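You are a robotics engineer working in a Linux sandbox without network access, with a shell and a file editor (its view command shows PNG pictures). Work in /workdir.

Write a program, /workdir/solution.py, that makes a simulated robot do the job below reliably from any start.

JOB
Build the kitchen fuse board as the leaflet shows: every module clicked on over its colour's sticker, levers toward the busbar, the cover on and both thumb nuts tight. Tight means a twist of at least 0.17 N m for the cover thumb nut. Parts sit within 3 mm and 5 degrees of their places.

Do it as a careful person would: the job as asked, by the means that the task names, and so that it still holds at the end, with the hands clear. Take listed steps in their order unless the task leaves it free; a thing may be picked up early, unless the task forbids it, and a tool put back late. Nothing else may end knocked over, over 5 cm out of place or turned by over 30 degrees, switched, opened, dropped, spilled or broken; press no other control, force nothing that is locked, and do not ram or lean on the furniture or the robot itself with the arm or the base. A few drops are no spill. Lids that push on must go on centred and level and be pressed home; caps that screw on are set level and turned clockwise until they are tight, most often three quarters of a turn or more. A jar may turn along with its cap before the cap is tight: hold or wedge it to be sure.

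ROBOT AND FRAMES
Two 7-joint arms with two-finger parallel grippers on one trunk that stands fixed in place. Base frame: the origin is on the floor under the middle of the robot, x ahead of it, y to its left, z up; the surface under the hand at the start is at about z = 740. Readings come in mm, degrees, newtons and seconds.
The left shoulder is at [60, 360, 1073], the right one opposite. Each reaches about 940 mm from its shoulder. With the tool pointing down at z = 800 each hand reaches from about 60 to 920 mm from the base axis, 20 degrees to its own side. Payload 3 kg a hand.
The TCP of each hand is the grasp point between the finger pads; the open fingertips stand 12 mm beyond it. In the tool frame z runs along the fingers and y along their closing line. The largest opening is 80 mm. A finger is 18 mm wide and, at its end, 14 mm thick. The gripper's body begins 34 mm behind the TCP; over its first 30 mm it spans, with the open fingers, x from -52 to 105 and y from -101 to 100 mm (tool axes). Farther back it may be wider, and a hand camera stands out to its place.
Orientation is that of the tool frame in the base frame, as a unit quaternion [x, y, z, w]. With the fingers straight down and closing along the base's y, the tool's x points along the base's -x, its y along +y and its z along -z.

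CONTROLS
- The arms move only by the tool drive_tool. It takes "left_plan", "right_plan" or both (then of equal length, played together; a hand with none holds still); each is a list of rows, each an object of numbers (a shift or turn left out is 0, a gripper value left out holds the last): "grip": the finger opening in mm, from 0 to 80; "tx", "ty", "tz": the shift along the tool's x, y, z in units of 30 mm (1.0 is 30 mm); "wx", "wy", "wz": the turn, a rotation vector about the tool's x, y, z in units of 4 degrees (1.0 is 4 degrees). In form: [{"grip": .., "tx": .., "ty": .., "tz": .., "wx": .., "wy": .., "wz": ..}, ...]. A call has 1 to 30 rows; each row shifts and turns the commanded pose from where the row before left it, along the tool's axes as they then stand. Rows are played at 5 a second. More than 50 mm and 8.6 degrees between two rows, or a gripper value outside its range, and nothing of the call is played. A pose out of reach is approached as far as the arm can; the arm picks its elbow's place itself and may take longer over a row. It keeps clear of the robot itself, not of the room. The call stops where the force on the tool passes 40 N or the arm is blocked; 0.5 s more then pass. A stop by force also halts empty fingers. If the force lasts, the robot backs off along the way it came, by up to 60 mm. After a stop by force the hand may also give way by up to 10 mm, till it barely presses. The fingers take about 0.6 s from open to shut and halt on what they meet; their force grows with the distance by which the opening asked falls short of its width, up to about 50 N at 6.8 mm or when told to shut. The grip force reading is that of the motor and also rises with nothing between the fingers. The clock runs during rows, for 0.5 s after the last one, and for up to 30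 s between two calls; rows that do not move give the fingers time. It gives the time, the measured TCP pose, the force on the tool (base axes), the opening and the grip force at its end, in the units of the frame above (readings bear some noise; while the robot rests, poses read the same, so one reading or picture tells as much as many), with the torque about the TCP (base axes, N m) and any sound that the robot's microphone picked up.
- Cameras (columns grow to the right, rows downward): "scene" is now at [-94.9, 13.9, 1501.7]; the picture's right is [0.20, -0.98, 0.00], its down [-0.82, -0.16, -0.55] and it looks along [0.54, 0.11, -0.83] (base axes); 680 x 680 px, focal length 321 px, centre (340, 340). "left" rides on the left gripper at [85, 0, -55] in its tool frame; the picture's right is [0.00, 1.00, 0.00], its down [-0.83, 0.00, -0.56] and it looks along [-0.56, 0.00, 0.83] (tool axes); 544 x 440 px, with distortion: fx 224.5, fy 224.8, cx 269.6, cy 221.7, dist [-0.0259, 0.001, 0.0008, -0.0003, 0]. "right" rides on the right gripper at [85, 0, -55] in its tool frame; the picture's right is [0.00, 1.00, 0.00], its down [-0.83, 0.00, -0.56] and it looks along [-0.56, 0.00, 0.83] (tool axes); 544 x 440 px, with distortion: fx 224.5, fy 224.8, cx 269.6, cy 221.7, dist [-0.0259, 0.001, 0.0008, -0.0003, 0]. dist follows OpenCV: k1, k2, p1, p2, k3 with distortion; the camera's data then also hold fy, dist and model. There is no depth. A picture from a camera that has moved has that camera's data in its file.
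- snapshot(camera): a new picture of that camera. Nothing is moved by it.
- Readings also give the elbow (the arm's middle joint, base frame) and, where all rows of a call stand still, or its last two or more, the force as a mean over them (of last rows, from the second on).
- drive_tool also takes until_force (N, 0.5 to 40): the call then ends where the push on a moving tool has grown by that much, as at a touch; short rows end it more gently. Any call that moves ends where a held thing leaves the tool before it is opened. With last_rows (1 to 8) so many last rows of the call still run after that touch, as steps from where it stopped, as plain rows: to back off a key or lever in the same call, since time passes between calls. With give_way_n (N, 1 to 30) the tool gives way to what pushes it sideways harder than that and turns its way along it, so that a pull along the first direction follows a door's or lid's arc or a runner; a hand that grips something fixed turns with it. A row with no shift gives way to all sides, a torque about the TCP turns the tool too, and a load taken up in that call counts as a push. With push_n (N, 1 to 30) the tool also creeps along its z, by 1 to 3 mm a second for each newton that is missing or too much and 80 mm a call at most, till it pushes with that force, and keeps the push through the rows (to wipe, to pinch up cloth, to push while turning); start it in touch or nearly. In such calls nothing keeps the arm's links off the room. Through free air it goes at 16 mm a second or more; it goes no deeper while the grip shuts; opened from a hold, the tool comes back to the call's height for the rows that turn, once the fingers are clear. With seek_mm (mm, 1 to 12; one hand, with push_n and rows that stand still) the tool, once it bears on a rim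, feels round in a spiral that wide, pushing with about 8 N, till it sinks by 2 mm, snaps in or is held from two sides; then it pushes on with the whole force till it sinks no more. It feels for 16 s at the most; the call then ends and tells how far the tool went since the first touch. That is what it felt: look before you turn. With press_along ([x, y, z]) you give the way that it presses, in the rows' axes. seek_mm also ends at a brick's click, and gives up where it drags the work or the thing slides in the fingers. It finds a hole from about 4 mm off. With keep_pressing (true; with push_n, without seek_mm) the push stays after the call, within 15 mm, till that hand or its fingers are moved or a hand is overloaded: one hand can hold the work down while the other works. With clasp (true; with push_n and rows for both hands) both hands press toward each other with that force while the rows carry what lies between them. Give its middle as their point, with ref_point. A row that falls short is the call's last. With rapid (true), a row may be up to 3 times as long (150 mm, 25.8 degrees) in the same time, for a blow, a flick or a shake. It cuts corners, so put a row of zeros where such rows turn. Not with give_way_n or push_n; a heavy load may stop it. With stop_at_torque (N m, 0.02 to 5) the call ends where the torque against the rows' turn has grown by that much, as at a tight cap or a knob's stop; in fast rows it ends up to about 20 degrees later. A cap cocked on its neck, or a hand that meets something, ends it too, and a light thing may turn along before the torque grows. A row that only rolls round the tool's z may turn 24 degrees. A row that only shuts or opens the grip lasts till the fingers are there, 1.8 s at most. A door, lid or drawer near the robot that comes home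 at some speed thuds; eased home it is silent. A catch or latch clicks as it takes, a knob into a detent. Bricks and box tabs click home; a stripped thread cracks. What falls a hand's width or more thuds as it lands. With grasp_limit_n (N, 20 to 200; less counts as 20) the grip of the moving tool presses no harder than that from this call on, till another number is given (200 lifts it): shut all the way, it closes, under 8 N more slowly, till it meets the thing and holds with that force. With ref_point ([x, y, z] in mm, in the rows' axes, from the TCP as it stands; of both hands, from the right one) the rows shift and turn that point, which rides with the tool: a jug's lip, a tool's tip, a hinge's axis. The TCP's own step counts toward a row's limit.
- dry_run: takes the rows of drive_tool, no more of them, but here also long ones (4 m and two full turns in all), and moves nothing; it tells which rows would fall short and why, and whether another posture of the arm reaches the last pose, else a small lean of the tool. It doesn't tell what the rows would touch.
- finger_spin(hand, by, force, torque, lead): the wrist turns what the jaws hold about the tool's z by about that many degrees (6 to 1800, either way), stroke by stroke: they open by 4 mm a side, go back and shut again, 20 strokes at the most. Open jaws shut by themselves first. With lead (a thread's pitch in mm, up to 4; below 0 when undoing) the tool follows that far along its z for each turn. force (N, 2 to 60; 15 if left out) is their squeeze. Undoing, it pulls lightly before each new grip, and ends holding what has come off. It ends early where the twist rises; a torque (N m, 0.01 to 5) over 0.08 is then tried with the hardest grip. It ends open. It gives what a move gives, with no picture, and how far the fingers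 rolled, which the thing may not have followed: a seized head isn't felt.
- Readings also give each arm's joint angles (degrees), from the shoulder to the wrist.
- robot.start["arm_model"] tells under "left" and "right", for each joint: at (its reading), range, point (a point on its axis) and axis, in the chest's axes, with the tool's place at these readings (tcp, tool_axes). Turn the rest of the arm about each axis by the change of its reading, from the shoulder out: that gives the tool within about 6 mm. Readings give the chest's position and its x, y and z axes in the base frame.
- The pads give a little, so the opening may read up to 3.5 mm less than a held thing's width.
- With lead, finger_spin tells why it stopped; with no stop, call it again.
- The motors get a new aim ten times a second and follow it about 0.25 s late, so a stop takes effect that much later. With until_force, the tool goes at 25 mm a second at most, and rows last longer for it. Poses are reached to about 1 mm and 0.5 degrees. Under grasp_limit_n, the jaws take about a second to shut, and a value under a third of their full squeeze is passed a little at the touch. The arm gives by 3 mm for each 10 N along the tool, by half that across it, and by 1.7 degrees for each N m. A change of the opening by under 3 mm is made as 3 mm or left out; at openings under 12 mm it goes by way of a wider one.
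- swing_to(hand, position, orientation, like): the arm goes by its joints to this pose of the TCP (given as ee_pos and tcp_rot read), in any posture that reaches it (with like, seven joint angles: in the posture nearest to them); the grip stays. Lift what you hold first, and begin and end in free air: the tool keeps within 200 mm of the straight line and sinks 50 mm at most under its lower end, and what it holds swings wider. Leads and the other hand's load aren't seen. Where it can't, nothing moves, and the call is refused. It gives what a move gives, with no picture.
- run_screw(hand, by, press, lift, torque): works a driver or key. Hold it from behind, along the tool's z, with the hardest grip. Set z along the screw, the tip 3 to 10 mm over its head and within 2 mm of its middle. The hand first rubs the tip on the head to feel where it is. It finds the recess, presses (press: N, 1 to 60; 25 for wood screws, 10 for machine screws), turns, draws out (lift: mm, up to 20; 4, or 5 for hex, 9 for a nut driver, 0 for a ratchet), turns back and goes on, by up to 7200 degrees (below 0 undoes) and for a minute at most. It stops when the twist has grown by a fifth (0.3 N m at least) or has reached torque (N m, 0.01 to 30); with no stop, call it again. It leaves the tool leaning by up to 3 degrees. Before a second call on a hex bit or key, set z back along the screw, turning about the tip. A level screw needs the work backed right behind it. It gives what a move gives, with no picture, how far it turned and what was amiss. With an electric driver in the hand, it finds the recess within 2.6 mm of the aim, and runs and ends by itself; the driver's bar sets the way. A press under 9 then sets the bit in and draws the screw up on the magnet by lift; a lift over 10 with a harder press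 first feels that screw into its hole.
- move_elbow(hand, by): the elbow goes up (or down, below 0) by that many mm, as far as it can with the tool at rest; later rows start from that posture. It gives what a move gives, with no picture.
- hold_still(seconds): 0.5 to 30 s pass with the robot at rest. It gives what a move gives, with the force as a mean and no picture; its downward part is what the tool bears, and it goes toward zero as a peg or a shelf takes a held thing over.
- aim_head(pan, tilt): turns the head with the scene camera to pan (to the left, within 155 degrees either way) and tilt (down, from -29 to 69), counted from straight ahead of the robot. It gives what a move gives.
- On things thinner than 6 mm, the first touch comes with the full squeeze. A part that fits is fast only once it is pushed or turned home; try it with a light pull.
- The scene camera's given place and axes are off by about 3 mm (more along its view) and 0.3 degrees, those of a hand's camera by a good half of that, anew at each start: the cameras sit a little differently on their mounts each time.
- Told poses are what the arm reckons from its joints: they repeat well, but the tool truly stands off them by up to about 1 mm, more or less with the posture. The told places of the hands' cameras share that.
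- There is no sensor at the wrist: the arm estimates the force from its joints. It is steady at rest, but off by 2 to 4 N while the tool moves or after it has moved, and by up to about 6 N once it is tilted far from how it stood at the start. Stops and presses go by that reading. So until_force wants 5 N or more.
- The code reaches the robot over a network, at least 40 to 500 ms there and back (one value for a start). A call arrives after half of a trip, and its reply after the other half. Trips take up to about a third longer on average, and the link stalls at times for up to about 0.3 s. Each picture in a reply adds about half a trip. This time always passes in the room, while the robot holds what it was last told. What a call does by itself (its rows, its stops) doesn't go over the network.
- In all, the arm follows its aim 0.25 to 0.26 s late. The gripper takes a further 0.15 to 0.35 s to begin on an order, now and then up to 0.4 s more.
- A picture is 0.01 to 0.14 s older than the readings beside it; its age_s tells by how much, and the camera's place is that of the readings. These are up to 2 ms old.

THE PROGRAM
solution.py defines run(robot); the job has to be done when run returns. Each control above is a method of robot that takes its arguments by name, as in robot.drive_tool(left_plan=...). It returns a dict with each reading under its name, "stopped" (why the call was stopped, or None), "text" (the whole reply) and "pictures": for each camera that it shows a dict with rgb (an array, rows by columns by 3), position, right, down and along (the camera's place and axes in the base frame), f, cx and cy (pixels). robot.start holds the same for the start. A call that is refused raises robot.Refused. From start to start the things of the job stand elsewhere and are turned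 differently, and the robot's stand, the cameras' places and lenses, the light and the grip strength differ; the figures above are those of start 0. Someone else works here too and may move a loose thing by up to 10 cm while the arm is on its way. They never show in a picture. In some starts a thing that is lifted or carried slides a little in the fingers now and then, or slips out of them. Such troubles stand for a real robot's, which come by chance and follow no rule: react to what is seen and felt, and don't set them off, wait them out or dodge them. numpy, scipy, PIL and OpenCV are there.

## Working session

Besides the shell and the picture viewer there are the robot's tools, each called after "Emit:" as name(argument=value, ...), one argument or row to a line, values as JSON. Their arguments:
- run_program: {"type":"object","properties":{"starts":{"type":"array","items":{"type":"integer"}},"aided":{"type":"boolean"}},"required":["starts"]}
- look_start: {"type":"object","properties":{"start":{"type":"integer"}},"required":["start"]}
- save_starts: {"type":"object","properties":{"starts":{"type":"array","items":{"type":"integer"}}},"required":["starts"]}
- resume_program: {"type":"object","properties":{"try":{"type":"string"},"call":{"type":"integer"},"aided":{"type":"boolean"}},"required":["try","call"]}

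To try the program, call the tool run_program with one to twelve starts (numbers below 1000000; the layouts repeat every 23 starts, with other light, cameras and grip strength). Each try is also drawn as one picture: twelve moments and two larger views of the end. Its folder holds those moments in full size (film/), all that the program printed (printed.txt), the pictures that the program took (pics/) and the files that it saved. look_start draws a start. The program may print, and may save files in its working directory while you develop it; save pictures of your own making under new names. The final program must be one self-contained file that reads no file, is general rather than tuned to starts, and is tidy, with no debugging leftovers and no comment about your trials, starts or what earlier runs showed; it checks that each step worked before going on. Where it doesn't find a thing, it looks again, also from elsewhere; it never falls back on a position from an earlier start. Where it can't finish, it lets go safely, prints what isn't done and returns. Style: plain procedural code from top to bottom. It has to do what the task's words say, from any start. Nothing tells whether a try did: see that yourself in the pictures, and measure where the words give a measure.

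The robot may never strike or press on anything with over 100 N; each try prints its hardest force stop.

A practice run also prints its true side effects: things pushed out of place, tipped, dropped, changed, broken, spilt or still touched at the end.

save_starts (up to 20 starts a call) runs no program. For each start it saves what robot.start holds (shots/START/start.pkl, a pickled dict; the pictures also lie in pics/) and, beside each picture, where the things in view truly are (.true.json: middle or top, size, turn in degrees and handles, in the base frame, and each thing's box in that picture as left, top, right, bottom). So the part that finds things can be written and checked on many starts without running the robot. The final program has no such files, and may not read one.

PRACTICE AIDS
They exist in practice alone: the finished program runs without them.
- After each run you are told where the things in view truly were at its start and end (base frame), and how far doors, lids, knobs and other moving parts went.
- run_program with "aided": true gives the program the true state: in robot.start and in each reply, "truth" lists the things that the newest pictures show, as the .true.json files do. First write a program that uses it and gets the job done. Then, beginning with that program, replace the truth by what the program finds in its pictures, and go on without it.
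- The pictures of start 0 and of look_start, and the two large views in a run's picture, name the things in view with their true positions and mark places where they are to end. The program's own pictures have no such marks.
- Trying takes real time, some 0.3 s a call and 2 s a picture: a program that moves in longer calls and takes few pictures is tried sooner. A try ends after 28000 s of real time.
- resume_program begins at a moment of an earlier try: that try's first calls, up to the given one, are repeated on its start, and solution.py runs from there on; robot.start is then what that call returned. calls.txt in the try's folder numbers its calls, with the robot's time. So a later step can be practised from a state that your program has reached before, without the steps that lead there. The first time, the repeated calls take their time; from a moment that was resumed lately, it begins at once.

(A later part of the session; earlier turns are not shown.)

```bash
cd /workdir; cat src/30_vision* src/35_search*
```

```text
# ---------------------------------------------------------------- pictures and fitting models to them

def project(view, points):
    """Pixel places and depths."""
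    local = (points - view['camera'][:3, 3]) @ view['camera'][:3, :3]
    depth = np.maximum(local[..., 2:], 1.0)
    return local[..., :2] / depth * view['focal'] + view['centre'], depth[..., 0]


def sample(image, pixels, method=cv2.INTER_LINEAR):
    """Image values at a rows x columns array of pixel places."""
    return cv2.remap(image, pixels.astype(np.float32), None, method, borderMode=cv2.BORDER_REPLICATE)


def make_view(picture, hand, tcp, gap):
    """An undistorted picture with the poses of its camera and of the tool that carries it."""
    focal, centre = picture['f'], np.array([picture['cx'], picture['cy']]) - 0.5
    lens = np.array([[focal, 0, centre[0]], [0, picture.get('fy', focal), centre[1]], [0, 0, 1]])
    maps = cv2.initUndistortRectifyMap(lens, np.array(picture.get('dist', np.zeros(5))), None,
                                       np.array([[focal, 0, centre[0]], [0, focal, centre[1]], [0, 0, 1]]),
                                       picture['rgb'].shape[1::-1], cv2.CV_32FC1)
    axes = Rotation.from_matrix(np.array([picture[axis] for axis in ('right', 'down', 'along')]).T).as_matrix()
    tool = frame(tcp)
    tool[:3, :3] = axes @ JOB['mounts'][hand][:3, :3].T
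    return {'image': cv2.remap(np.ascontiguousarray(picture['rgb']), *maps, cv2.INTER_CUBIC), 'focal': focal, 'centre': centre,
            'hand': hand, 'gap': gap, 'tool': tool, 'camera': tool @ JOB['mounts'][hand]}


def edge_offsets(view, pixels, normals, blur):
    """How far along its normal the picture's edge lies from each pixel place, and how sure that is (0 to 1)."""
    if 'smooth' not in view:
        view['smooth'] = cv2.GaussianBlur(255 * (view['image'] / np.float32(255)) ** 0.75, (0, 0), 0.5).astype(np.float16)
    steps = np.arange(-int(2.5 * blur + 2), int(2.5 * blur + 2) + 0.1, 0.5)
    across = pixels[:, None] + steps[:, None] * normals[:, None]
    smooth = view['smooth'].astype(np.float32)
    profile = sum(sample(smooth, across + aside * normals[:, None, ::-1] * [1, -1], cv2.INTER_CUBIC) for aside in (-1, 0, 1)) / 3
    slope = np.linalg.norm(profile[:, 2:] - profile[:, :-2], axis=2)
    before, peak, after = slope[:, :-2], slope[:, 1:-1], slope[:, 2:]
    strength = np.where((peak > before) & (peak >= after) & (peak > 4), peak / (peak + 18), 0)
    place = steps[2:-2] + np.clip(0.25 * (before - after) / np.minimum(before - 2 * peak + after, -1e-6), -0.5, 0.5)
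    weight = strength * np.exp(-0.5 * (place / blur) ** 2)
    return (weight * place).sum(1) / (weight.sum(1) + 1e-9), weight.max(1)


def in_sight(view, points, things):
    """Which points the camera sees past the hand and the given things."""
    pixels, depth = project(view, points)
    eye = view['camera'][:3, 3]
    seen = (depth > 25) & (pixels > 5).all(1) & (pixels < [view['image'].shape[1] - 6, BODY_ROW]).all(1)
    screens = [(view['tool'], grown(finger_boxes(view['gap']), 1.2))]
    screens += [(thing['pose'], grown(MODELS[thing['kind']]['boxes'], -0.1)) for thing in things]
    for pose, boxes in screens:
        inward = np.linalg.inv(pose)
        local = apply(inward, points)
        rays = apply(inward, [eye]) - local
        near = np.flatnonzero(seen & crosses(local, rays, bounds(boxes)))
        seen[near] = ~crosses(local[near], rays[near], boxes)
    return seen


def showing_edges(view, thing, others):
    """The edges that a picture can show: of black things only the outline."""
    model = MODELS[thing['kind']]
    seen = in_sight(view, apply(thing['pose'], model['edges']), [thing, *others])
    if thing['kind'] in ('grommet', 'nut'):
        eye = apply(np.linalg.inv(thing['pose']), [view['camera'][:3, 3]])
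        brass = (thing['kind'] == 'nut') & (np.hypot(*model['edges'][:, :2].T) < 6)
        seen &= brass | ~crosses(model['edges'], model['edges'] - eye, grown(model['boxes'], -0.4))
    return seen


def edge_terms(view, points, directions, centre, blur):
    """Offsets of the picture's edges, their weights, and how the model's edges move with a shift or a turn about centre."""
    pixels, depth = project(view, points)
    along = project(view, points + 0.1 * directions)[0] - pixels
    length = np.linalg.norm(along, axis=1, keepdims=True) + 1e-9
    normals = along[:, ::-1] * [1, -1] / length
    offsets, weights = edge_offsets(view, pixels, normals, blur)
    gradient = np.c_[normals * view['focal'], -((pixels - view['centre']) * normals).sum(1)] / depth[:, None] @ view['camera'][:3, :3].T
    return offsets, weights, np.minimum(1, length[:, 0] * 15), np.c_[gradient, np.radians(np.cross(points - centre, gradient))]


def fit(thing, views, freedom, others=(), blurs=(3, 2, 1.5, 1, 0.7, 0.7), axes=np.eye(3)):
    """The thing with its pose drawn onto the edges in the views. freedom: expected shifts and turns, along and about axes."""
    model, pose = MODELS[thing['kind']], thing['pose']
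    centre = apply(pose, [model['middle']])[0]
    basis = np.kron(np.eye(2), axes) * freedom
    change, normal, sharpness = np.zeros(6), np.eye(6), 0.0
    for count, blur in enumerate(blurs):
        points, directions = apply(pose, model['edges']), model['directions'] @ pose[:3, :3].T
        if count % 3 == 0:
            sights = [showing_edges(view, dict(thing, pose=pose), others) for view in views]
        normal, pull, found, sought = np.eye(6), -change, 0.0, 1e-9
        for view, seen in zip(views, sights):
            if seen.sum() > 4:
                offsets, weights, shares, rates = edge_terms(view, points[seen], directions[seen], centre, blur)
                found, sought = found + weights @ shares, sought + shares.sum()
                rates = rates @ basis
                weighted = rates.T * weights * shares / max(blur, 0.7) ** 2
                normal, pull = normal + weighted @ rates, pull + weighted @ offsets
        change = change + np.linalg.solve(normal, pull)
        step = basis @ change
        pose = frame(centre + step[:3], step[3:]) @ frame(-centre) @ thing['pose']
        sharpness = found / sought
    return dict(thing, pose=pose, sharpness=sharpness, samples=sought, doubt=np.sqrt(np.diag(np.linalg.inv(normal))) * freedom)


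def gradients(view):
    smooth = cv2.GaussianBlur(255 * (view['image'] / np.float32(255)) ** 0.75, (0, 0), 0.8)
    return [cv2.Sobel(smooth, -1, *order) / 8 for order in ((1, 0), (0, 1))]


def edge_support(view, points, directions, moves):
    """For each of the moves (poses in the base frame), how well the moved edges lie on edges of the picture (0 to 1)."""
    across, down = gradients(view)
    tensor = np.dstack([(across * across).sum(2), 2 * (across * down).sum(2), (down * down).sum(2)])
    along = project(view, points + 0.1 * directions)[0] - project(view, points)[0]
    length = np.linalg.norm(along, axis=1) + 1e-9
    x, y = along[:, 1] / length, -along[:, 0] / length
    shares, support = np.minimum(1, 15 * length), []
    for first in range(0, len(moves), 1000):
        values = sample(tensor, project(view, apply(moves[first:first + 1000], points))[0])
        slope = np.sqrt(np.maximum((values * np.float32(np.c_[x * x, x * y, y * y])).sum(2), 0))
        support.append(slope / (slope + 10) @ shares / shares.sum())
    return np.concatenate(support)


def likely_poses(thing, view, others, axes, spans, count):
    """Poses from which to fit a thing that may have moved. spans: the shifts and turns to try, along and about the axes."""
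    model, seen = MODELS[thing['kind']], showing_edges(view, thing, others)
    if seen.sum() < 10:
        return []
    seen = np.flatnonzero(seen)[::seen.sum() // 200 + 1]
    steps = np.stack(np.meshgrid(*spans, indexing='ij'), -1).reshape(-1, 6)
    moves, centre = np.tile(np.eye(4), (len(steps), 1, 1)), centre_of(thing)
    moves[:, :3, :3] = Rotation.from_rotvec(steps[:, 3:] @ axes.T, degrees=True).as_matrix()
    moves[:, :3, 3] = centre + steps[:, :3] @ axes.T - moves[:, :3, :3] @ centre
    support = edge_support(view, apply(thing['pose'], model['edges'][seen]), model['directions'][seen] @ thing['pose'][:3, :3].T, moves)
    steps[:, 3:] *= np.radians(model['radius'])
    poses = []
    for _ in range(count):
        best = support.argmax()
        poses.append(moves[best] @ thing['pose'])
        support[np.linalg.norm(steps - steps[best], axis=1) < 3] = 0
    return poses


def calibrate(view):
    """How the camera really sits on the hand, from the open fingers' edges in its picture."""
    share = np.linspace(0, 1, 10)[:, None]
    ends = np.array(FINGER_EDGES, float) + [0, view['gap'] / 2, 0]
    ends = np.concatenate([ends, ends * [1, -1, 1]])
    points = apply(view['tool'], (ends[:, :1] * (1 - share) + ends[:, 1:] * share).reshape(-1, 3))
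    directions = np.repeat(ends[:, 1] - ends[:, 0], 10, 0) @ view['tool'][:3, :3].T
    directions /= np.linalg.norm(directions, axis=1, keepdims=True)
    grey = cv2.GaussianBlur(view['image'].astype(np.float32).mean(2), (0, 0), 1)
    slopes = np.dstack([cv2.Sobel(grey, -1, 0, 1), -cv2.Sobel(grey, -1, 1, 0)]) / 8
    along = project(view, points + 0.1 * directions)[0] - project(view, points)[0]
    shifts = np.stack(np.meshgrid(*[np.arange(-7, 7.1, 0.7)] * 3), -1).reshape(-1, 3)
    slope = abs((sample(slopes, project(view, points + shifts[:, None])[0]) * along).sum(2)) / np.linalg.norm(along, axis=1)
    shift = shifts[(slope / (slope + 8)).mean(1).argmax()]
    for blur in (1.5, 1, 1, 0.7, 0.7):
        offsets, weights, _, rates = edge_terms(view, points + shift, directions, 0, blur)
        weighted = rates[:, :3].T * weights
        shift = shift + np.linalg.solve(weighted @ rates[:, :3] + 0.1 * np.eye(3), weighted @ offsets)
    return -shift @ view['tool'][:3, :3]

# ---------------------------------------------------------------- finding things

def chroma(image):
    logs = np.log(image.astype(np.float32) + 12)
    return logs[..., ::2] - logs[..., 1:2]


def ground_grid(low, high, step):
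    return np.stack(np.meshgrid(np.arange(low[0], high[0], step), np.arange(low[1], high[1], step), [JOB['table']]), -1)[:, :, 0]


def balance(hand, views):
    """Learns how white and the table look in this hand's camera."""
    ground = ground_grid((220, -250), (900, 250), 6).reshape(-1, 3)
    pixels = np.concatenate([view['image'][tuple(project(view, ground[in_sight(view, ground, [])])[0].astype(int).T[::-1])]
                             for view in views if view['hand'] == hand])
    tints = chroma(pixels)
    level = np.where(pixels.max(1) < 248, pixels.min(1), 0)
    white = np.median(tints[level >= np.percentile(level, 93)], 0)
    table = np.median(tints[np.linalg.norm(tints - white, axis=1) > 0.12], 0)
    for _ in range(3):
        table = tints[np.linalg.norm(tints - table, axis=1) < 0.07].mean(0)
    JOB['tints'][hand] = white, table - white


def like(tints, hue, shares, width, leeway=0.0):
    """How near the tints are to some share of the hue. With leeway, warmer or cooler light matters less."""
    squeeze = np.float32(np.eye(2) - leeway * np.outer(WARMTH, WARMTH))
    tints, hue = tints @ squeeze, np.float32(hue) @ squeeze
    share = np.clip(tints @ hue / (hue @ hue), *shares)
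    return np.exp(-0.5 * ((tints - share[..., None] * hue) ** 2).sum(2) / width ** 2)


def memberships(view):
    """For each pixel, how much it looks like each of COLOURS (0 to 255)."""
    if 'colours' not in view:
        white, table = JOB['tints'][view['hand']]
        image = cv2.GaussianBlur(view['image'], (0, 0), 0.6)
        tint, level = chroma(image) - white, image.max(2).astype(np.float32)
        strength = np.linalg.norm(tint, axis=2)

        tabletop, plain = like(tint, table, (0.75, 1.6), 0.065, 0.6), like(tint, table, (-0.2, 0.1), 0.07, 0.5)
        level /= np.median(level[tabletop > 0.5]) if (tabletop > 0.5).mean() > 0.03 else 0.6 * np.median(level)
        layers = [tabletop * (1 - plain) * np.clip(level * 8 - 0.8, 0, 1), plain * np.clip(level * 2 - 0.7, 0, 1),
                  plain * np.clip(level * 4 - 0.8, 0, 1) * np.clip(2.6 - level, 0.4, 1),
                  like(tint, table, (-0.4, 0.2), 0.14) * np.clip(2.0 - level * 2, 0.15, 1)]
        layers += [like(tint, HUES[name], (0.4, 1.5), 0.04 + 0.16 * strength) * np.clip(strength * 8 - 0.8, 0, 1) * (1 - tabletop)
                   for name in COLOURS[4:]]
        view['colours'] = (255 * np.dstack(layers)).astype(np.uint8)
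    return view['colours']


def open_pixels(view):
    """For each pixel the cosine of its ray against straight down, and 0 where the hand is in the way."""
    rows, columns = np.indices(view['image'].shape[:2])
    rays = np.dstack([(columns - view['centre'][0]) / view['focal'], (rows - view['centre'][1]) / view['focal'], 0 * rows + 1])
    steep = np.clip(-rays @ view['camera'][2, :3] / np.linalg.norm(rays, axis=2), 0, 1).astype(np.float32)
    steep[BODY_ROW:] = 0
    for box in grown(finger_boxes(view['gap']), 1.5):
        outline = project(view, apply(view['tool'], corners(box)))[0]
        cv2.fillConvexPoly(steep, cv2.convexHull(outline.astype(np.int32)), 0)
    return steep


def plane_picture(view, image, low, size, step, height):
    """The image as it falls on a level grid at that height over the table."""
    to_camera = np.linalg.inv(view['camera'])[:3] @ np.array([[step, 0, low[0]], [0, step, low[1]], [0, 0, JOB['table'] + height], [0, 0, 1]])
    lens = np.array([[view['focal'], 0, view['centre'][0]], [0, view['focal'], view['centre'][1]], [0, 0, 1]])
    return cv2.warpPerspective(image, lens @ to_camera, size, flags=cv2.INTER_LINEAR | cv2.WARP_INVERSE_MAP)


def colour_volume(views, low, high):
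    """How well the views agree on each colour, at each place over a patch of the table."""
    size = tuple(int(n) for n in np.ceil((np.array(high) - low) / CELL))
    layered = []
    for view in views:
        weight = open_pixels(view) ** 4
        stack = (np.dstack([memberships(view), np.full(weight.shape, 255, np.uint8)]) * weight[..., None]).astype(np.uint8)
        layered.append([np.ascontiguousarray(stack[..., k:k + 4]) for k in (0, 4, 8)])
    volume = np.zeros((LAYERS, size[1], size[0], len(COLOURS)), np.uint8)
    for layer in range(LAYERS):
        total = np.zeros((size[1], size[0], 12), np.uint16)
        for view, images in zip(views, layered):
            total += np.dstack([plane_picture(view, image, low, size, CELL, layer * LAYER) for image in images])
        volume[layer] = total[..., :-1] * (255 / (total[..., -1:] + np.float32(8)))
    return {'values': volume, 'low': np.array(low, float)}


def resting(kind, turn):
    """The pose of a thing that is turned so and rests on the plane z = 0, with its middle over the origin."""
    pose = frame(turn=ON_TEETH if kind == 'busbar' and turn == ENDS[1] else turn) @ frame(-MODELS[kind]['middle'])
    return raised(pose, -apply(pose, corners(MODELS[kind]['boxes']))[:, 2].min())


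def turns_near(thing):
    """The six ways of resting, the nearest to the thing's pose first."""
    return sorted(UPRIGHT + SIDES + ENDS + TOP, key=lambda turn: -frame(turn=turn)[2, :3] @ thing['pose'][2, :3])


def turn_of(thing):
    return turns_near(thing)[0]


def over_table(pose, boxes):
    return apply(pose, corners(boxes))[:, 2].min() - JOB['table']


def rests_flat(thing):
    """Whether the thing stands on the table alone, on one of its six sides."""
    squarely = resting(thing['kind'], turn_of(thing))[2, :3] @ thing['pose'][2, :3] > np.cos(np.radians(5))
    in_case = 'fallen' in thing and JOB['case'] and (abs(apply(np.linalg.inv(JOB['case']['pose']), [centre_of(thing)])[0, :2]) < CASE).all()
    return squarely and not in_case and abs(over_table(thing['pose'], MODELS[thing['kind']]['boxes'])) < 4


def level(thing):
    """The thing's pose without the small errors of height and tilt that pictures leave."""
    rest = resting(thing['kind'], turn_of(thing))
    turn = thing['pose'] @ np.linalg.inv(rest)
    return flat(*centre_of(thing)[:2], JOB['table'], np.degrees(np.arctan2(turn[1, 0], turn[0, 0]))) @ rest


def from_above(model, pose, half):
    """Heights and colours of a thing at that pose, on a millimetre grid about the origin."""
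    steps = np.arange(-half, half) + 0.5
    heights, paints = np.zeros((2, 2 * half, 2 * half), np.uint8)
    for row, y in enumerate(steps):
        starts = apply(np.linalg.inv(pose), np.c_[steps, 0 * steps + y, 0 * steps + 200])
        enter, leave = passage(starts, -pose[2, :3], model['boxes'])
        tops = np.where(enter < leave, 200 - enter + 0.001 * np.arange(enter.shape[1]), 0)
        heights[row], paints[row] = tops.max(1).round(), model['colours'][tops.argmax(1)] * tops.any(1)
    return heights, paints


def template(kind, turn):
    """Points on a resting thing's top with their colours, and points just beside it that must not have those colours."""
    model = MODELS[kind]
    if turn not in model.setdefault('templates', {}):
        pose, half = resting(kind, turn), int(model['radius']) + 10
        heights, paints = from_above(model, pose, half)
        points, colours, weights, anchor = [], [], [], None
        for paint in sorted(set(paints.ravel()) - {0}, key=lambda c: (c > 3, (paints == c).sum() if c > 3 else -int(c))):
            mask = (paints == paint).astype(np.uint8)
            depth = cv2.distanceTransform(mask, cv2.DIST_L2, 3)
            tops = cv2.dilate(heights * mask, np.ones((11, 11), np.uint8))
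            beside = (tops > 0) & (cv2.dilate(mask, np.ones((5, 5), np.uint8)) == 0) & (heights <= tops + 1)
            for area, levels, sign in ((depth >= min(1.9, depth.max()), heights, 1.0), (beside, tops, -0.7)):
                rows, columns = np.nonzero(area)
                count = int(np.clip(mask.sum() ** 0.5, 6, 40))
                chosen = np.random.default_rng(0).permutation(len(rows))[:count]
                points += [(columns[k] + 0.5 - half, rows[k] + 0.5 - half, levels[rows[k], columns[k]]) for k in chosen]
                colours += [paint] * len(chosen)
                weights += [sign * count ** -0.4] * len(chosen)
            if anchor is None or paint > 3 and depth.max() > 1.8:
                row, column = np.unravel_index(depth.argmax(), depth.shape)
                anchor = np.array([column + 0.5 - half, row + 0.5 - half, 0]), int(round(heights[row, column] / LAYER)), paint
        rows, columns = np.nonzero(abs(cv2.distanceTransform((paints == 0).astype(np.uint8), cv2.DIST_L2, 3) - 7) < 1)
        chosen = np.random.default_rng(0).permutation(len(rows))[:16]
        points += [(columns[k] + 0.5 - half, rows[k] + 0.5 - half, min(8, heights.max())) for k in chosen]
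        colours += [0] * len(chosen)
        weights = np.float32(weights + [0.4 * np.clip(weights, 0, None).sum() / len(chosen)] * len(chosen))
        model['templates'][turn] = (np.array(points) - anchor[0], np.array(colours), weights / weights.clip(0).sum() / 255,
                                    frame(-anchor[0]) @ pose, anchor[1:])
    return model['templates'][turn]


def proposals(volume, kind, turn, allowed, count):
    """The best places for a thing resting that way."""
    points, colours, weights, pose, (layer, paint) = template(kind, turn)
    values = volume['values']
    likeness = (values[min(layer, LAYERS - 1), :, :, paint] * allowed).ravel()
    cells = np.argsort(-likeness.astype(int), kind='stable')[:6000 if paint <= 3 else 1500]
    cells = cells[likeness[cells] > 25].astype(np.int32)
    rows, columns = np.divmod(cells, values.shape[2])
    period = 360 if turn not in UPRIGHT else 1 if kind == 'nut' else 180 if kind in TWO_WAY else 360
    yaws = np.arange(0, period, min(10, 220 / MODELS[kind]['radius']))
    scores = np.zeros((len(yaws), len(cells)), np.float32)
    for k, yaw in enumerate(yaws):
        x, y, z = np.round(apply(flat(0, 0, 0, yaw), points) / [CELL, CELL, LAYER]).astype(np.int32).T
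        offsets = (((np.minimum(z, LAYERS - 1) * values.shape[1] + y) * values.shape[2] + x) * len(COLOURS) + colours).astype(np.int32)
        scores[k] = values.take(cells[:, None] * len(COLOURS) + offsets, mode='clip') @ weights
    found, visits = [], np.zeros(len(cells))
    while len(found) < count and scores.size and scores.max() > 0.1:
        k, cell = np.unravel_index(scores.argmax(), scores.shape)
        x, y = volume['low'] + CELL * np.array([columns[cell], rows[cell]])
        found.append({'kind': kind, 'pose': flat(x, y, JOB['table'], yaws[k]) @ pose, 'match': float(scores[k, cell])})
        near = np.hypot(rows - rows[cell], columns - columns[cell]) < 6
        visits += near
        scores[np.ix_(abs(wrap(yaws - yaws[k])) < 35, near)] = 0
        scores[:, visits >= (2 if kind == 'grommet' else 4)] = 0
    return found


def colour_match(thing, views, others):
    """How well the faces that the views show have the model's colours (0 to 1)."""
    model = MODELS[thing['kind']]
    points, normals = apply(thing['pose'], model['faces'][::3]), model['normals'][::3] @ thing['pose'][:3, :3].T
    sums, areas = np.zeros((2, len(COLOURS)))
    for view in views:
        rays = view['camera'][:3, 3] - points
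        facing = (normals * rays).sum(1) / np.linalg.norm(rays, axis=1)
        seen = np.flatnonzero(facing > 0.2)
        seen = seen[in_sight(view, points[seen], [thing, *others])]
        columns, rows = np.round(project(view, points[seen])[0]).astype(int).T
        paints = model['paints'][::3][seen]
        shaded = np.where(paints == 1, 2, paints)
        likeness = np.maximum(memberships(view)[rows, columns, paints], memberships(view)[rows, columns, shaded]) / 255
        np.add.at(sums, paints, likeness * facing[seen])
        np.add.at(areas, paints, facing[seen])
    return (sums / (areas + 1e-9)) @ areas ** 0.4 / ((areas ** 0.4).sum() + 1e-9)


def centre_of(thing):
    return apply(thing['pose'], [MODELS[thing['kind']]['middle']])[0]


def nearby(point, things, distance):
    return [thing for thing in things if np.linalg.norm(centre_of(thing) - point) < distance + MODELS[thing['kind']]['radius']]


def overlaps(thing, others):
    """Whether the thing takes up room that another one has. Only one that leans may reach over a rim, and the cover is hollow."""
    for other in nearby(centre_of(thing), others, MODELS[thing['kind']]['radius']):
        for one, two in ((thing, other), (other, thing)):
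            model, boxes = MODELS[one['kind']], MODELS[two['kind']]['boxes']
            points = apply(np.linalg.inv(two['pose']) @ one['pose'], (model['faces'] - 2.5 * model['normals'])[::5])
            if rests_flat(one) and rests_flat(two):
                boxes = bounds(boxes)
            elif {one['kind'], two['kind']} == {'case', 'cover'}:
                continue
            if (holder(points, grown(boxes, -1.0)) >= 0).mean() > 0.08:
                return True
    return False


def best_views(views, thing, count):
    points = apply(thing['pose'], MODELS[thing['kind']]['edges'][::12])
    merit = [in_sight(view, points, []).mean() / np.linalg.norm(view['camera'][:3, 3] - centre_of(thing)) ** 2 for view in views]
    return [views[k] for k in np.argsort(merit)[::-1][:count]]


def ways_to_rest(kind):
    """The usual ways, and those that a fall may leave it in."""
    if kind in ('case', 'cover', 'nut'):
        return UPRIGHT, []
    count = 1 if kind in TWO_WAY else 2
    fallen, on_end = (ENDS, []) if kind == 'busbar' else (SIDES[:count], ENDS[:count])
    return UPRIGHT + fallen, on_end + [tuple(share * angle for angle in turn) for turn in fallen for share in LEANS]


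def rated(thing, views, others, credit):
    """The thing, fitted to the views that show it best, with a merit for how well it fits."""
    chosen, around = best_views(views, thing, 5), nearby(centre_of(thing), others, 120)
    if not rests_flat(thing):
        thing = fit(thing, chosen, np.array([3, 3, 2, 4, 4, 5]), around, blurs=(4, 3, 3, 2, 2, 1.5, 1, 0.7, 0.7)[3 * ('fallen' in thing):])
    if rests_flat(thing):
        thing = fit(dict(thing, pose=level(thing)), chosen, np.array([3, 3, 0.3, 0.05, 0.05, 5]), around)
    elif 'fallen' not in thing:
        credit *= 0.85 if abs(over_table(thing['pose'], MODELS[thing['kind']]['boxes'])) < 4 else 0.4
    thing['colour'] = colour_match(thing, chosen, around)
    return dict(thing, merit=credit * thing['match'] ** 0.5 * thing['colour'] * thing['sharpness'])


def candidates(volume, views, kind, others, free, count):
    """Places where a thing of that kind may be, fitted and rated. Falls are reckoned with only on looking again."""
    usual, after_fall = ways_to_rest(kind)
    tried = []
    for turn in usual:
        tried += [thing for thing in proposals(volume, kind, turn, free, 8 * count - 2) if not overlaps(thing, others)][:6 * count - 3]
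    if JOB['things']:
        rims = cv2.dilate(free, np.ones((21, 21), np.uint8))
        fallen = [thing for turn in after_fall for thing in proposals(volume, kind, turn, rims, 2 * count) if not overlaps(thing, others)]
        tried += sorted(fallen, key=lambda thing: -thing['match'])[:4 * count + 3]
    least = 0.35 * max((thing['match'] for thing in tried), default=0)
    return [rated(thing, views, others, 0.85 if kind == 'busbar' and turn_of(thing) not in UPRIGHT else 1)
            for thing in tried if thing['match'] > least]


def search(volume, views, kinds, trusted):
    """One thing for each of the kinds, as far as they are seen. Those trusted are also tried where they were."""
    found = []
    for group in SEARCH_ORDER:
        wanted, free = [kind for kind in kinds if kind in group], JOB['over table'].copy()
        if 'case' not in group:
            free &= 1 - cv2.morphologyEx((volume['values'][0, :, :, 0] < 50).astype(np.uint8), cv2.MORPH_OPEN, np.ones((50, 50), np.uint8))
        free[:, max(0, int((FARTHEST - volume['low'][0]) / CELL)):] = 0
        for other in found:
            cv2.fillConvexPoly(free, footprint(other, volume['low'], CELL), 0)
        fitted = [thing for kind in dict.fromkeys(wanted) for thing in candidates(volume, views, kind, found, free, wanted.count(kind))]
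        fitted += [rated(thing, views, found, 1.15) for thing in trusted if thing['kind'] in wanted]
        JOB.setdefault('debug', []).extend(fitted)  #dev
        for thing in sorted(fitted, key=lambda thing: -thing['merit']):
            if thing['kind'] in wanted and thing['merit'] > LEAST_MERIT and not overlaps(thing, found):
                wanted.remove(thing['kind'])
                found.append(thing)
    return found


def table_outline(volume):
    """The cells of the volume's grid that lie over the table."""
    top = cv2.morphologyEx((volume['values'][0, :, :, 0] > 128).astype(np.uint8), cv2.MORPH_OPEN, np.ones((7, 7), np.uint8))
    labels = cv2.connectedComponents(cv2.dilate(top, np.ones((21, 21), np.uint8)))[1] * top
    sizes = np.bincount(labels.ravel())[1:]
    large = np.isin(labels, np.flatnonzero(sizes > 0.1 * sizes.max()) + 1).astype(np.uint8)
    return cv2.fillConvexPoly(np.zeros_like(top), cv2.convexHull(cv2.findNonZero(large)), 1)
```

```bash
cd /workdir; cat src/37_fallen* src/40_arm* 
```

```text
# ---------------------------------------------------------------- finding a thing that has fallen, however it lies

def cells_of(points):
    """Row and column indices into maps of the table."""
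    cells = np.clip((points[..., :2] - AREA[0]) / CELL + 0.5, 0, np.array(JOB['over table'].shape[::-1]) - 1).astype(np.int32)
    return cells[..., 1], cells[..., 0]


def height_map(points):
    heights = np.full(JOB['over table'].shape, JOB['table'], np.float32)
    np.maximum.at(heights, cells_of(points), points[:, 2])
    return cv2.morphologyEx(heights, cv2.MORPH_CLOSE, np.ones((3, 3), np.uint8))


def foreseen(view, things):
    """The depth and the colour (-1: unknown) that each pixel of the halved picture has if only those things are there."""
    rows, columns = np.indices((BODY_ROW // 2, view['image'].shape[1] // 2)).reshape(2, -1) * 2 + 0.5
    rays = np.c_[(np.c_[columns, rows] - view['centre']) / view['focal'], 0 * rows + 1] @ view['camera'][:3, :3].T
    eye, inland = view['camera'][:3, 3], cv2.erode(JOB['over table'], np.ones((9, 9), np.uint8), borderValue=0)
    depths = (JOB['table'] - eye[2]) / np.minimum(rays[:, 2], -0.01)
    paints = np.where(inland[cells_of(eye + depths[:, None] * rays)], 0, -1)
    for thing in things:
        model, start, ways = MODELS[thing['kind']], apply(np.linalg.inv(thing['pose']), [eye]), rays @ thing['pose'][:3, :3]
        near = np.flatnonzero(crosses(start, ways, bounds(model['boxes']), np.inf))
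        enter, leave = passage(start, ways[near], model['boxes'])
        enter[enter >= leave] = np.inf
        nearer = enter.min(1) < depths[near]
        depths[near[nearer]], paints[near[nearer]] = enter.min(1)[nearer], model['colours'][enter.argmin(1)][nearer]
    tops = cv2.dilate(height_map(JOB['fixtures']), np.ones((5, 5), np.uint8))
    for share in np.linspace(0.3, 0.99, 24):
        points = eye + share * depths[:, None] * rays
        paints[tops[cells_of(points)] > points[:, 2]] = -1
    return depths.reshape(BODY_ROW // 2, -1) * (open_pixels(view)[:BODY_ROW:2, ::2] > 0), paints.reshape(BODY_ROW // 2, -1)


def clues(view, things):
    """Depths, and what speaks for one more thing: how much better each colour fits, and edges in four directions; coarse and fine."""
    depths, paints = foreseen(view, things)
    likeness = cv2.resize(memberships(view)[:BODY_ROW], depths.shape[::-1]) / np.float32(255)
    likeness[..., 1] = likeness[..., 1:3].max(2)
    explained = (cv2.dilate(np.uint8(paints[..., None] == np.arange(len(COLOURS))), np.ones((2, 2), np.uint8)) * likeness).max(2)
    across, down = (slopes[:BODY_ROW] for slopes in gradients(view))
    slopes = np.dstack([np.linalg.norm(down * np.cos(turn) - across * np.sin(turn), axis=2) for turn in np.radians([0, 45, 90, 135])])
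    edges = cv2.resize(np.float32(slopes / (slopes + 10)), depths.shape[::-1])
    values = np.dstack([likeness - np.maximum(explained, 0.25)[..., None] - 0.5 * edges.max(2, keepdims=True), 2 * edges - np.roll(edges, 2, 2) - 0.2])
    values[paints < 0] = np.minimum(values[paints < 0], 0)
    coarse = cv2.GaussianBlur(values, (0, 0), 1.5) + np.float32(0.1) * (paints >= 0)[..., None]
    return [(np.pad(depths, 1), np.pad(layers, ((1, 1), (1, 1), (0, 0)))) for layers in (coarse, values)]


def probes(kind, count):
    """So many points on a thing's faces and on its edges, with their weights as seen from each of the eight corners of space."""
    model, random = MODELS[kind], np.random.default_rng(0)
    shares = np.bincount(model['paints'])[model['paints']] ** -0.5 * ((kind != 'cover') | (model['normals'][:, 2] >= 0))
    faces, edges = random.choice(len(shares), count, p=shares / shares.sum()), random.permutation(len(model['edges']))[:count]
    points = np.concatenate([model['faces'][faces], model['edges'][edges]])
    shown = [~crosses(points, way, grown(model['boxes'], -0.1), np.inf) for way in corners(np.array([[-1, -1.1, -1.2], [1, 1.1, 1.2]]))]
    return points - model['middle'], model['paints'][faces], model['directions'][edges], np.array(shown) / np.float32(count)


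def support(turns, places, probe, views, maps, heights):
    """How much the clues speak for a thing with each of those turns and middles, less how far it sinks into what is there."""
    offsets, paints, directions, weights = probe
    points = np.float32(offsets @ np.swapaxes(turns, 1, 2) + places[:, None])
    ways, total = np.float32(directions @ np.swapaxes(turns, 1, 2)), 0
    for view, (depths, values) in zip(views, maps):
        eye, axes = np.float32(view['camera'][:3, 3]), np.float32(view['camera'][:3, :3])
        local, along = (points - eye) @ axes, ways @ axes
        depth = np.maximum(local[..., 2], 1)
        x, y = local[..., 0] / depth, local[..., 1] / depth
        slant = np.arctan2(along[..., 1] - y[:, len(paints):] * along[..., 2], along[..., 0] - x[:, len(paints):] * along[..., 2])
        layers = np.c_[np.tile(paints, (len(turns), 1)), len(COLOURS) + np.int32(slant * 4 / np.pi + 4.5) % 4]
        column, row = (np.int32(np.clip((ray * view['focal'] + middle) / 2 + 1.25, 0, size - 1))
                       for ray, middle, size in zip((x, y), view['centre'], depths.shape[::-1]))
        pixels, corner = row * depths.shape[1] + column, (((eye - places)[:, None] @ turns)[:, 0] > 0) @ (1, 2, 4)
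        total += (values.take(pixels * values.shape[2] + layers) * (depth < depths.take(pixels) + 2) * weights[corner]).sum(1)
    return total / len(views) - 0.3 * np.clip(heights[cells_of(points)] - points[..., 2] - 2, 0, 8).mean(1)


def first_guesses(kind, near, scene, random, count):
    """Turns and middles that put a thing of that kind, roughly on one of its sides, where its main colour shows."""
    model = MODELS[kind]
    places = np.append(near[:2], 0) + random.uniform((-220, -220, 4), (220, 220, 50), (150000, 3))
    places[:, 2] += scene[-1][cells_of(places)]
    ball = 4 * np.r_[np.eye(3), -np.eye(3)], np.full(6, np.bincount(model['paints']).argmax()), np.zeros((0, 3)), np.full((8, 6), 1 / 6)
    scores = support(np.tile(np.eye(3), (len(places), 1, 1)), places, ball, *scene) + random.gumbel(0, 0.05, len(places))
    rests = Rotation.from_rotvec(random.choice(UPRIGHT if kind == 'cover' else UPRIGHT + SIDES + ENDS + TOP, count), degrees=True)
    tilts = Rotation.from_rotvec(random.normal(size=(count, 3)) * random.uniform(0, 40, (count, 1)), degrees=True)
    turns = (Rotation.from_euler('z', random.uniform(0, 360, (count, 1)), degrees=True) * tilts * rests).as_matrix()
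    offsets = (turns @ (random.choice(model['faces'], count) - model['middle'])[..., None])[..., 0]
    return turns, random.choice(places[np.argsort(-scores)[:1500]], count) - offsets * (0.9 if kind == 'cover' else 0.4)


def fallen(kind, near, views, others):
    """Things of that kind as they may lie near that place, on or against anything: the best guesses, varied again and again."""
    model, random = MODELS[kind], np.random.default_rng(JOB['surveys'])
    heights = height_map(np.concatenate([JOB['fixtures'], *map(top_points, others)]))
    coarse, fine = ((views, maps, heights) for maps in zip(*(clues(view, others) for view in views)))
    turns, places = first_guesses(kind, near, coarse, random, 50000)
    scores, size = support(turns, places, probes(kind, 30), *coarse), (model['radius'] / 50) ** 0.5
    for stage, count in enumerate((1200, 900, 600, 450, 300, 200, 140, 110, 80, 60, 40, 30)):
        best, tries = np.argsort(-scores)[:count], 12000 // count
        steps = random.normal(size=(count, tries, 6)) * random.uniform(0.2, 1.3, (count, tries, 1)) * 0.87 ** stage
        steps[:, 0], turns = 0, np.repeat(turns[best, None], tries, 1)
        if stage > 5:
            turns[:, 1::4] = turns[:, 1::4] @ random.choice(Rotation.create_group('O').as_matrix(), turns[:, 1::4].shape[:2])
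        turns = Rotation.from_rotvec(14 / size * steps[..., 3:].reshape(-1, 3), degrees=True).as_matrix() @ turns.reshape(-1, 3, 3)
        places = (places[best, None] + 6 * size * steps[..., :3]).reshape(-1, 3)
        scores = support(turns, places, probes(kind, 100 if stage > 5 else 40), *(fine if stage > 5 else coarse))
        best = scores.reshape(count, -1).argmax(1) + tries * np.arange(count)
        turns, places, scores = turns[best], places[best], scores[best]
    things = []
    for k in np.argsort(-scores):
        pose = frame(places[k], rotation_vector(turns[k])) @ frame(-model['middle'])
        if kind == 'nut':  # being round, it may as well have its x level
            pose = pose @ flat(0, 0, 0, np.degrees(np.arctan2(-pose[2, 0], pose[2, 1])))
        if scores[k] > max(0.1, 0.75 * scores.max()) and all(np.abs(pose - thing['pose'])[:3].max() > 15 for thing in things):
            things.append({'kind': kind, 'pose': pose, 'match': min(1.0, 2 * scores[k]), 'fallen': True})
    note('fallen', kind, [(centre_of(t).round(), round(float(t['match']) / 2, 2)) for t in things[:4]], 'best %.2f' % scores.max())  #dev
    return things[:4]

# ---------------------------------------------------------------- arm kinematics

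def forward(hand, joints):
    """Tool poses, joint axes and joint places for an array of joint readings."""
    model = JOB['arms'][hand]
    pose = np.tile(JOB['chest'], (len(joints), 1, 1))
    axes, places = [], []
    for k in range(7):
        axis, point = np.array(model['axis'][k]), np.array(model['point'][k])
        axes.append(pose[:, :3, :3] @ axis)
        places.append(pose[:, :3, :3] @ point + pose[:, :3, 3])
        step = np.tile(np.eye(4), (len(joints), 1, 1))
        turn = np.outer(joints[:, k] - model['at'][k], axis / np.linalg.norm(axis))
        step[:, :3, :3] = Rotation.from_rotvec(turn, degrees=True).as_matrix()
        step[:, :3, 3] = point - step[:, :3, :3] @ point
        pose = pose @ step
    tool = np.eye(4)
    tool[:3, :3], tool[:3, 3] = np.array(model['tool_axes']).T, model['tcp']
    return pose @ tool, np.stack(axes, 1), np.stack(places, 1)


def bearing(hand, tool):
    offset = tool[..., :2, 3] - [SHOULDER[0], SIDE[hand] * SHOULDER[1]]
    return np.degrees(np.arctan2(offset[..., 1], offset[..., 0]))


def stretch(hand, tool):
    """How far from its shoulder the wrist has to be for the tool to have that pose."""
    offset = np.multiply(SHOULDER, (1, SIDE[hand], 1)) - apply(tool, [(0, 0, -207)])[0]
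    along = offset @ tool[:3, 2]
    return np.hypot(along, np.sqrt(offset @ offset - along ** 2) - 88)


def inverse(hand, tools):
    """Elbow-up joint angles for an array of tool poses, and how easy each is (degrees to spare, below 0: out of reach)."""
    low, high = np.array(JOB['arms'][hand]['range']).T
    low, high = np.maximum(low, EASY_LOW), np.minimum(high, EASY_HIGH)
    azimuth, yaw = bearing(hand, tools), yaw_pitch(tools)[0]
    joints = np.tile([0.0, 25, 0, 105, 0, 50, 0], (len(tools), 1))
    joints[:, 0] = -SIDE[hand] * azimuth
    middle = (low[6] + high[6]) / 2
    joints[:, 6] = middle + wrap(SIDE[hand] * (yaw - azimuth) - middle)
    for _ in range(25):
        pose, axes, places = forward(hand, joints)
        miss = np.c_[(tools[:, :3, 3] - pose[:, :3, 3]) / 300,
                     np.radians(rotation_vector(tools[:, :3, :3] @ np.swapaxes(pose[:, :3, :3], 1, 2)))]
        jacobian = np.concatenate([np.cross(axes, pose[:, None, :3, 3] - places) / 300, axes], 2)
        jacobian[:, 2] = 0
        normal = np.swapaxes(jacobian, 1, 2) @ jacobian + 0.002 * np.eye(6)
        step = np.degrees(jacobian @ np.linalg.solve(normal, miss[..., None]))[..., 0]
        joints = np.clip(joints + step * np.minimum(1, 20 / (abs(step).max(1, keepdims=True) + 1e-9)), low, high)
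    spare = np.minimum(joints - low, high - joints).min(1)
    return joints, np.where(np.linalg.norm(miss, axis=1) < 0.005, spare, -1.0)


# ---------------------------------------------------------------- moving

def call(control, **arguments):
    try:
        JOB['reply'] = getattr(JOB['robot'], control)(**arguments)
    except JOB['robot'].Refused as refusal:
        JOB['reply'] = dict(JOB['reply'], stopped='refused', text=str(refusal))
    JOB['sounds'] += ''.join(line for line in JOB['reply']['text'].splitlines() if line.startswith('heard'))
    log_call(control, arguments)  #dev


def tool_now(hand):
    pose = frame(JOB['reply'][hand + '_ee_pos'])
    pose[:3, :3] = Rotation.from_quat(JOB['reply'][hand + '_tcp_rot']).as_matrix()
    return pose


def joints_now(hand):
    return np.array(JOB['reply'][hand + '_joint angles'])


def opening(hand):
    return JOB['reply'][hand + '_opening']


def force_now(hand):
    return np.array(JOB['reply'][hand + '_contact_force'])


def rows_through(poses):
    rows = []
    for here, there in zip(poses, poses[1:]):
        step = np.linalg.inv(here) @ there
        values = np.r_[step[:3, 3] / 30, rotation_vector(step) / 4]
        rows.append(dict(zip(('tx', 'ty', 'tz', 'wx', 'wy', 'wz'), map(float, values))))
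    return rows


def line(start, end, step=45.0, roll=None):
    """Poses along a straight line; roll is the turn about the vertical, where it is not the shortest."""
    if roll is None:
        roll = wrap(yaw_pitch(end)[0] - yaw_pitch(start)[0])
    rest = rotation_vector(np.linalg.inv(flat(0, 0, 0, roll) @ start) @ end)
    shift = end[:3, 3] - start[:3, 3]
    count = int(max(1, np.ceil(np.linalg.norm(shift) / step), np.ceil(np.hypot(roll, np.linalg.norm(rest)) / 8.0)))
    poses = []
    for share in np.linspace(0, 1, count + 1):
        pose = flat(0, 0, 0, roll * share) @ start @ frame(turn=rest * share)
        pose[:3, 3] = start[:3, 3] + shift * share
        poses.append(pose)
    return poses


def drive(hand, poses, grip=None, **options):
    """Plays a path; True if it ran to its end."""
    rows = rows_through(poses)
    if grip is not None:
        rows[0]['grip'] = float(grip)
    for first in range(0, len(rows), 30):
        call('drive_tool', **{hand + '_plan': rows[first:first + 30]}, **options)
        if JOB['reply']['stopped'] or 'out of reach' in JOB['reply']['text']:
            return False
    return True


def move(hand, goal, step=45.0, **options):
    return drive(hand, line(tool_now(hand), goal, step), **options)


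def set_grip(hand, width, **options):
    call('drive_tool', **{hand + '_plan': [{'grip': float(width)}]}, **options)


def settle(hand, goal, within=0.7):
    """Aims at the goal again until the tool stands there."""
    for _ in range(4):
        if not move(hand, goal):
            return False
        if np.linalg.norm(tool_now(hand)[:3, 3] - goal[:3, 3]) < within:
            break
    return True


def lower(hand, goal, least, touch=6):
    """Lets the tool down to the least height over the goal, or until it bears; gives the height it got to."""
    rest, aim = force_now(hand)[2], tool_now(hand)[2, 3] - goal[2, 3]
    while aim > least and force_now(hand)[2] < rest + touch:
        step = max(4, 0.6 * (aim - least))
        aim = max(least, aim - step)
        if not move(hand, raised(goal, aim), step=min(5, step / 2), until_force=touch):
            break
    return tool_now(hand)[2, 3] - goal[2, 3]


def press(hand, most):
    """Pushes straight down, giving way sideways, until something snaps in or the force is reached; then eases off."""
    start, shift, snaps = tool_now(hand)[:3, 3], np.zeros(3), JOB['sounds'].count('snap')
    inward = -flat(0, 0, 0, bearing(hand, tool_now(hand)))[:2, 0]
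    for _ in range(20):
        push = force_now(hand)
        note('     push', push, 'z %.1f' % (tool_now(hand)[2, 3] - start[2]))  #dev
        if push[2] > most or JOB['sounds'].count('snap') > snaps:
            break
        depth = np.clip((most - push[2]) / 2.5, 0.8, 2.5)
        step = np.append(0.2 * depth * inward * (push[2] > 3) + np.clip(0.08 * push[:2], -1, 1), -depth)
        if not move(hand, frame(step) @ tool_now(hand)):
            return
        shift += step
    move(hand, frame(tool_now(hand)[:3, 3] - start - shift) @ tool_now(hand))


def swing(hand, goal, joints, straight):
    """Swings to the goal. Where the arm finds no way, it is led there in a straight line or along its joints' way."""
    quaternion = Rotation.from_matrix(goal[:3, :3]).as_quat()
    call('swing_to', hand=hand, position=goal[:3, 3].tolist(), orientation=quaternion.tolist(), like=joints.tolist())
    if JOB['reply']['stopped'] != 'refused':
        return not JOB['reply']['stopped']
    count = int(abs(joints - joints_now(hand)) @ [0.4, 0.4, 0.4, 0.3, 0.15, 0.15, 0.15]) + 2
    by_joints = forward(hand, np.linspace(joints_now(hand), joints, count))[0]
    note('swing refused', joints_now(hand), joints, count, straight)  #dev
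    return drive(hand, line_to(hand, goal) if straight else by_joints) and move(hand, goal)


def line_to(hand, goal):
    """Poses along a straight line to the goal, turning the way that keeps the wrist within its range."""
    start, joints = tool_now(hand), inverse(hand, goal[None])[0][0]
    expected = SIDE[hand] * (joints[6] - joints_now(hand)[6]) + bearing(hand, goal) - bearing(hand, start)
    return line(start, goal, roll=expected + wrap(yaw_pitch(goal)[0] - yaw_pitch(start)[0] - expected))


def move_both(goals):
    rows = {hand: rows_through(line_to(hand, goal)) for hand, goal in goals.items()}
    count = max(map(len, rows.values())) + 1
    rows = {hand: part + [{}] * (count - len(part)) for hand, part in rows.items()}
    for first in range(0, count, 30):
        call('drive_tool', **{hand + '_plan': part[first:first + 30] for hand, part in rows.items()})
```

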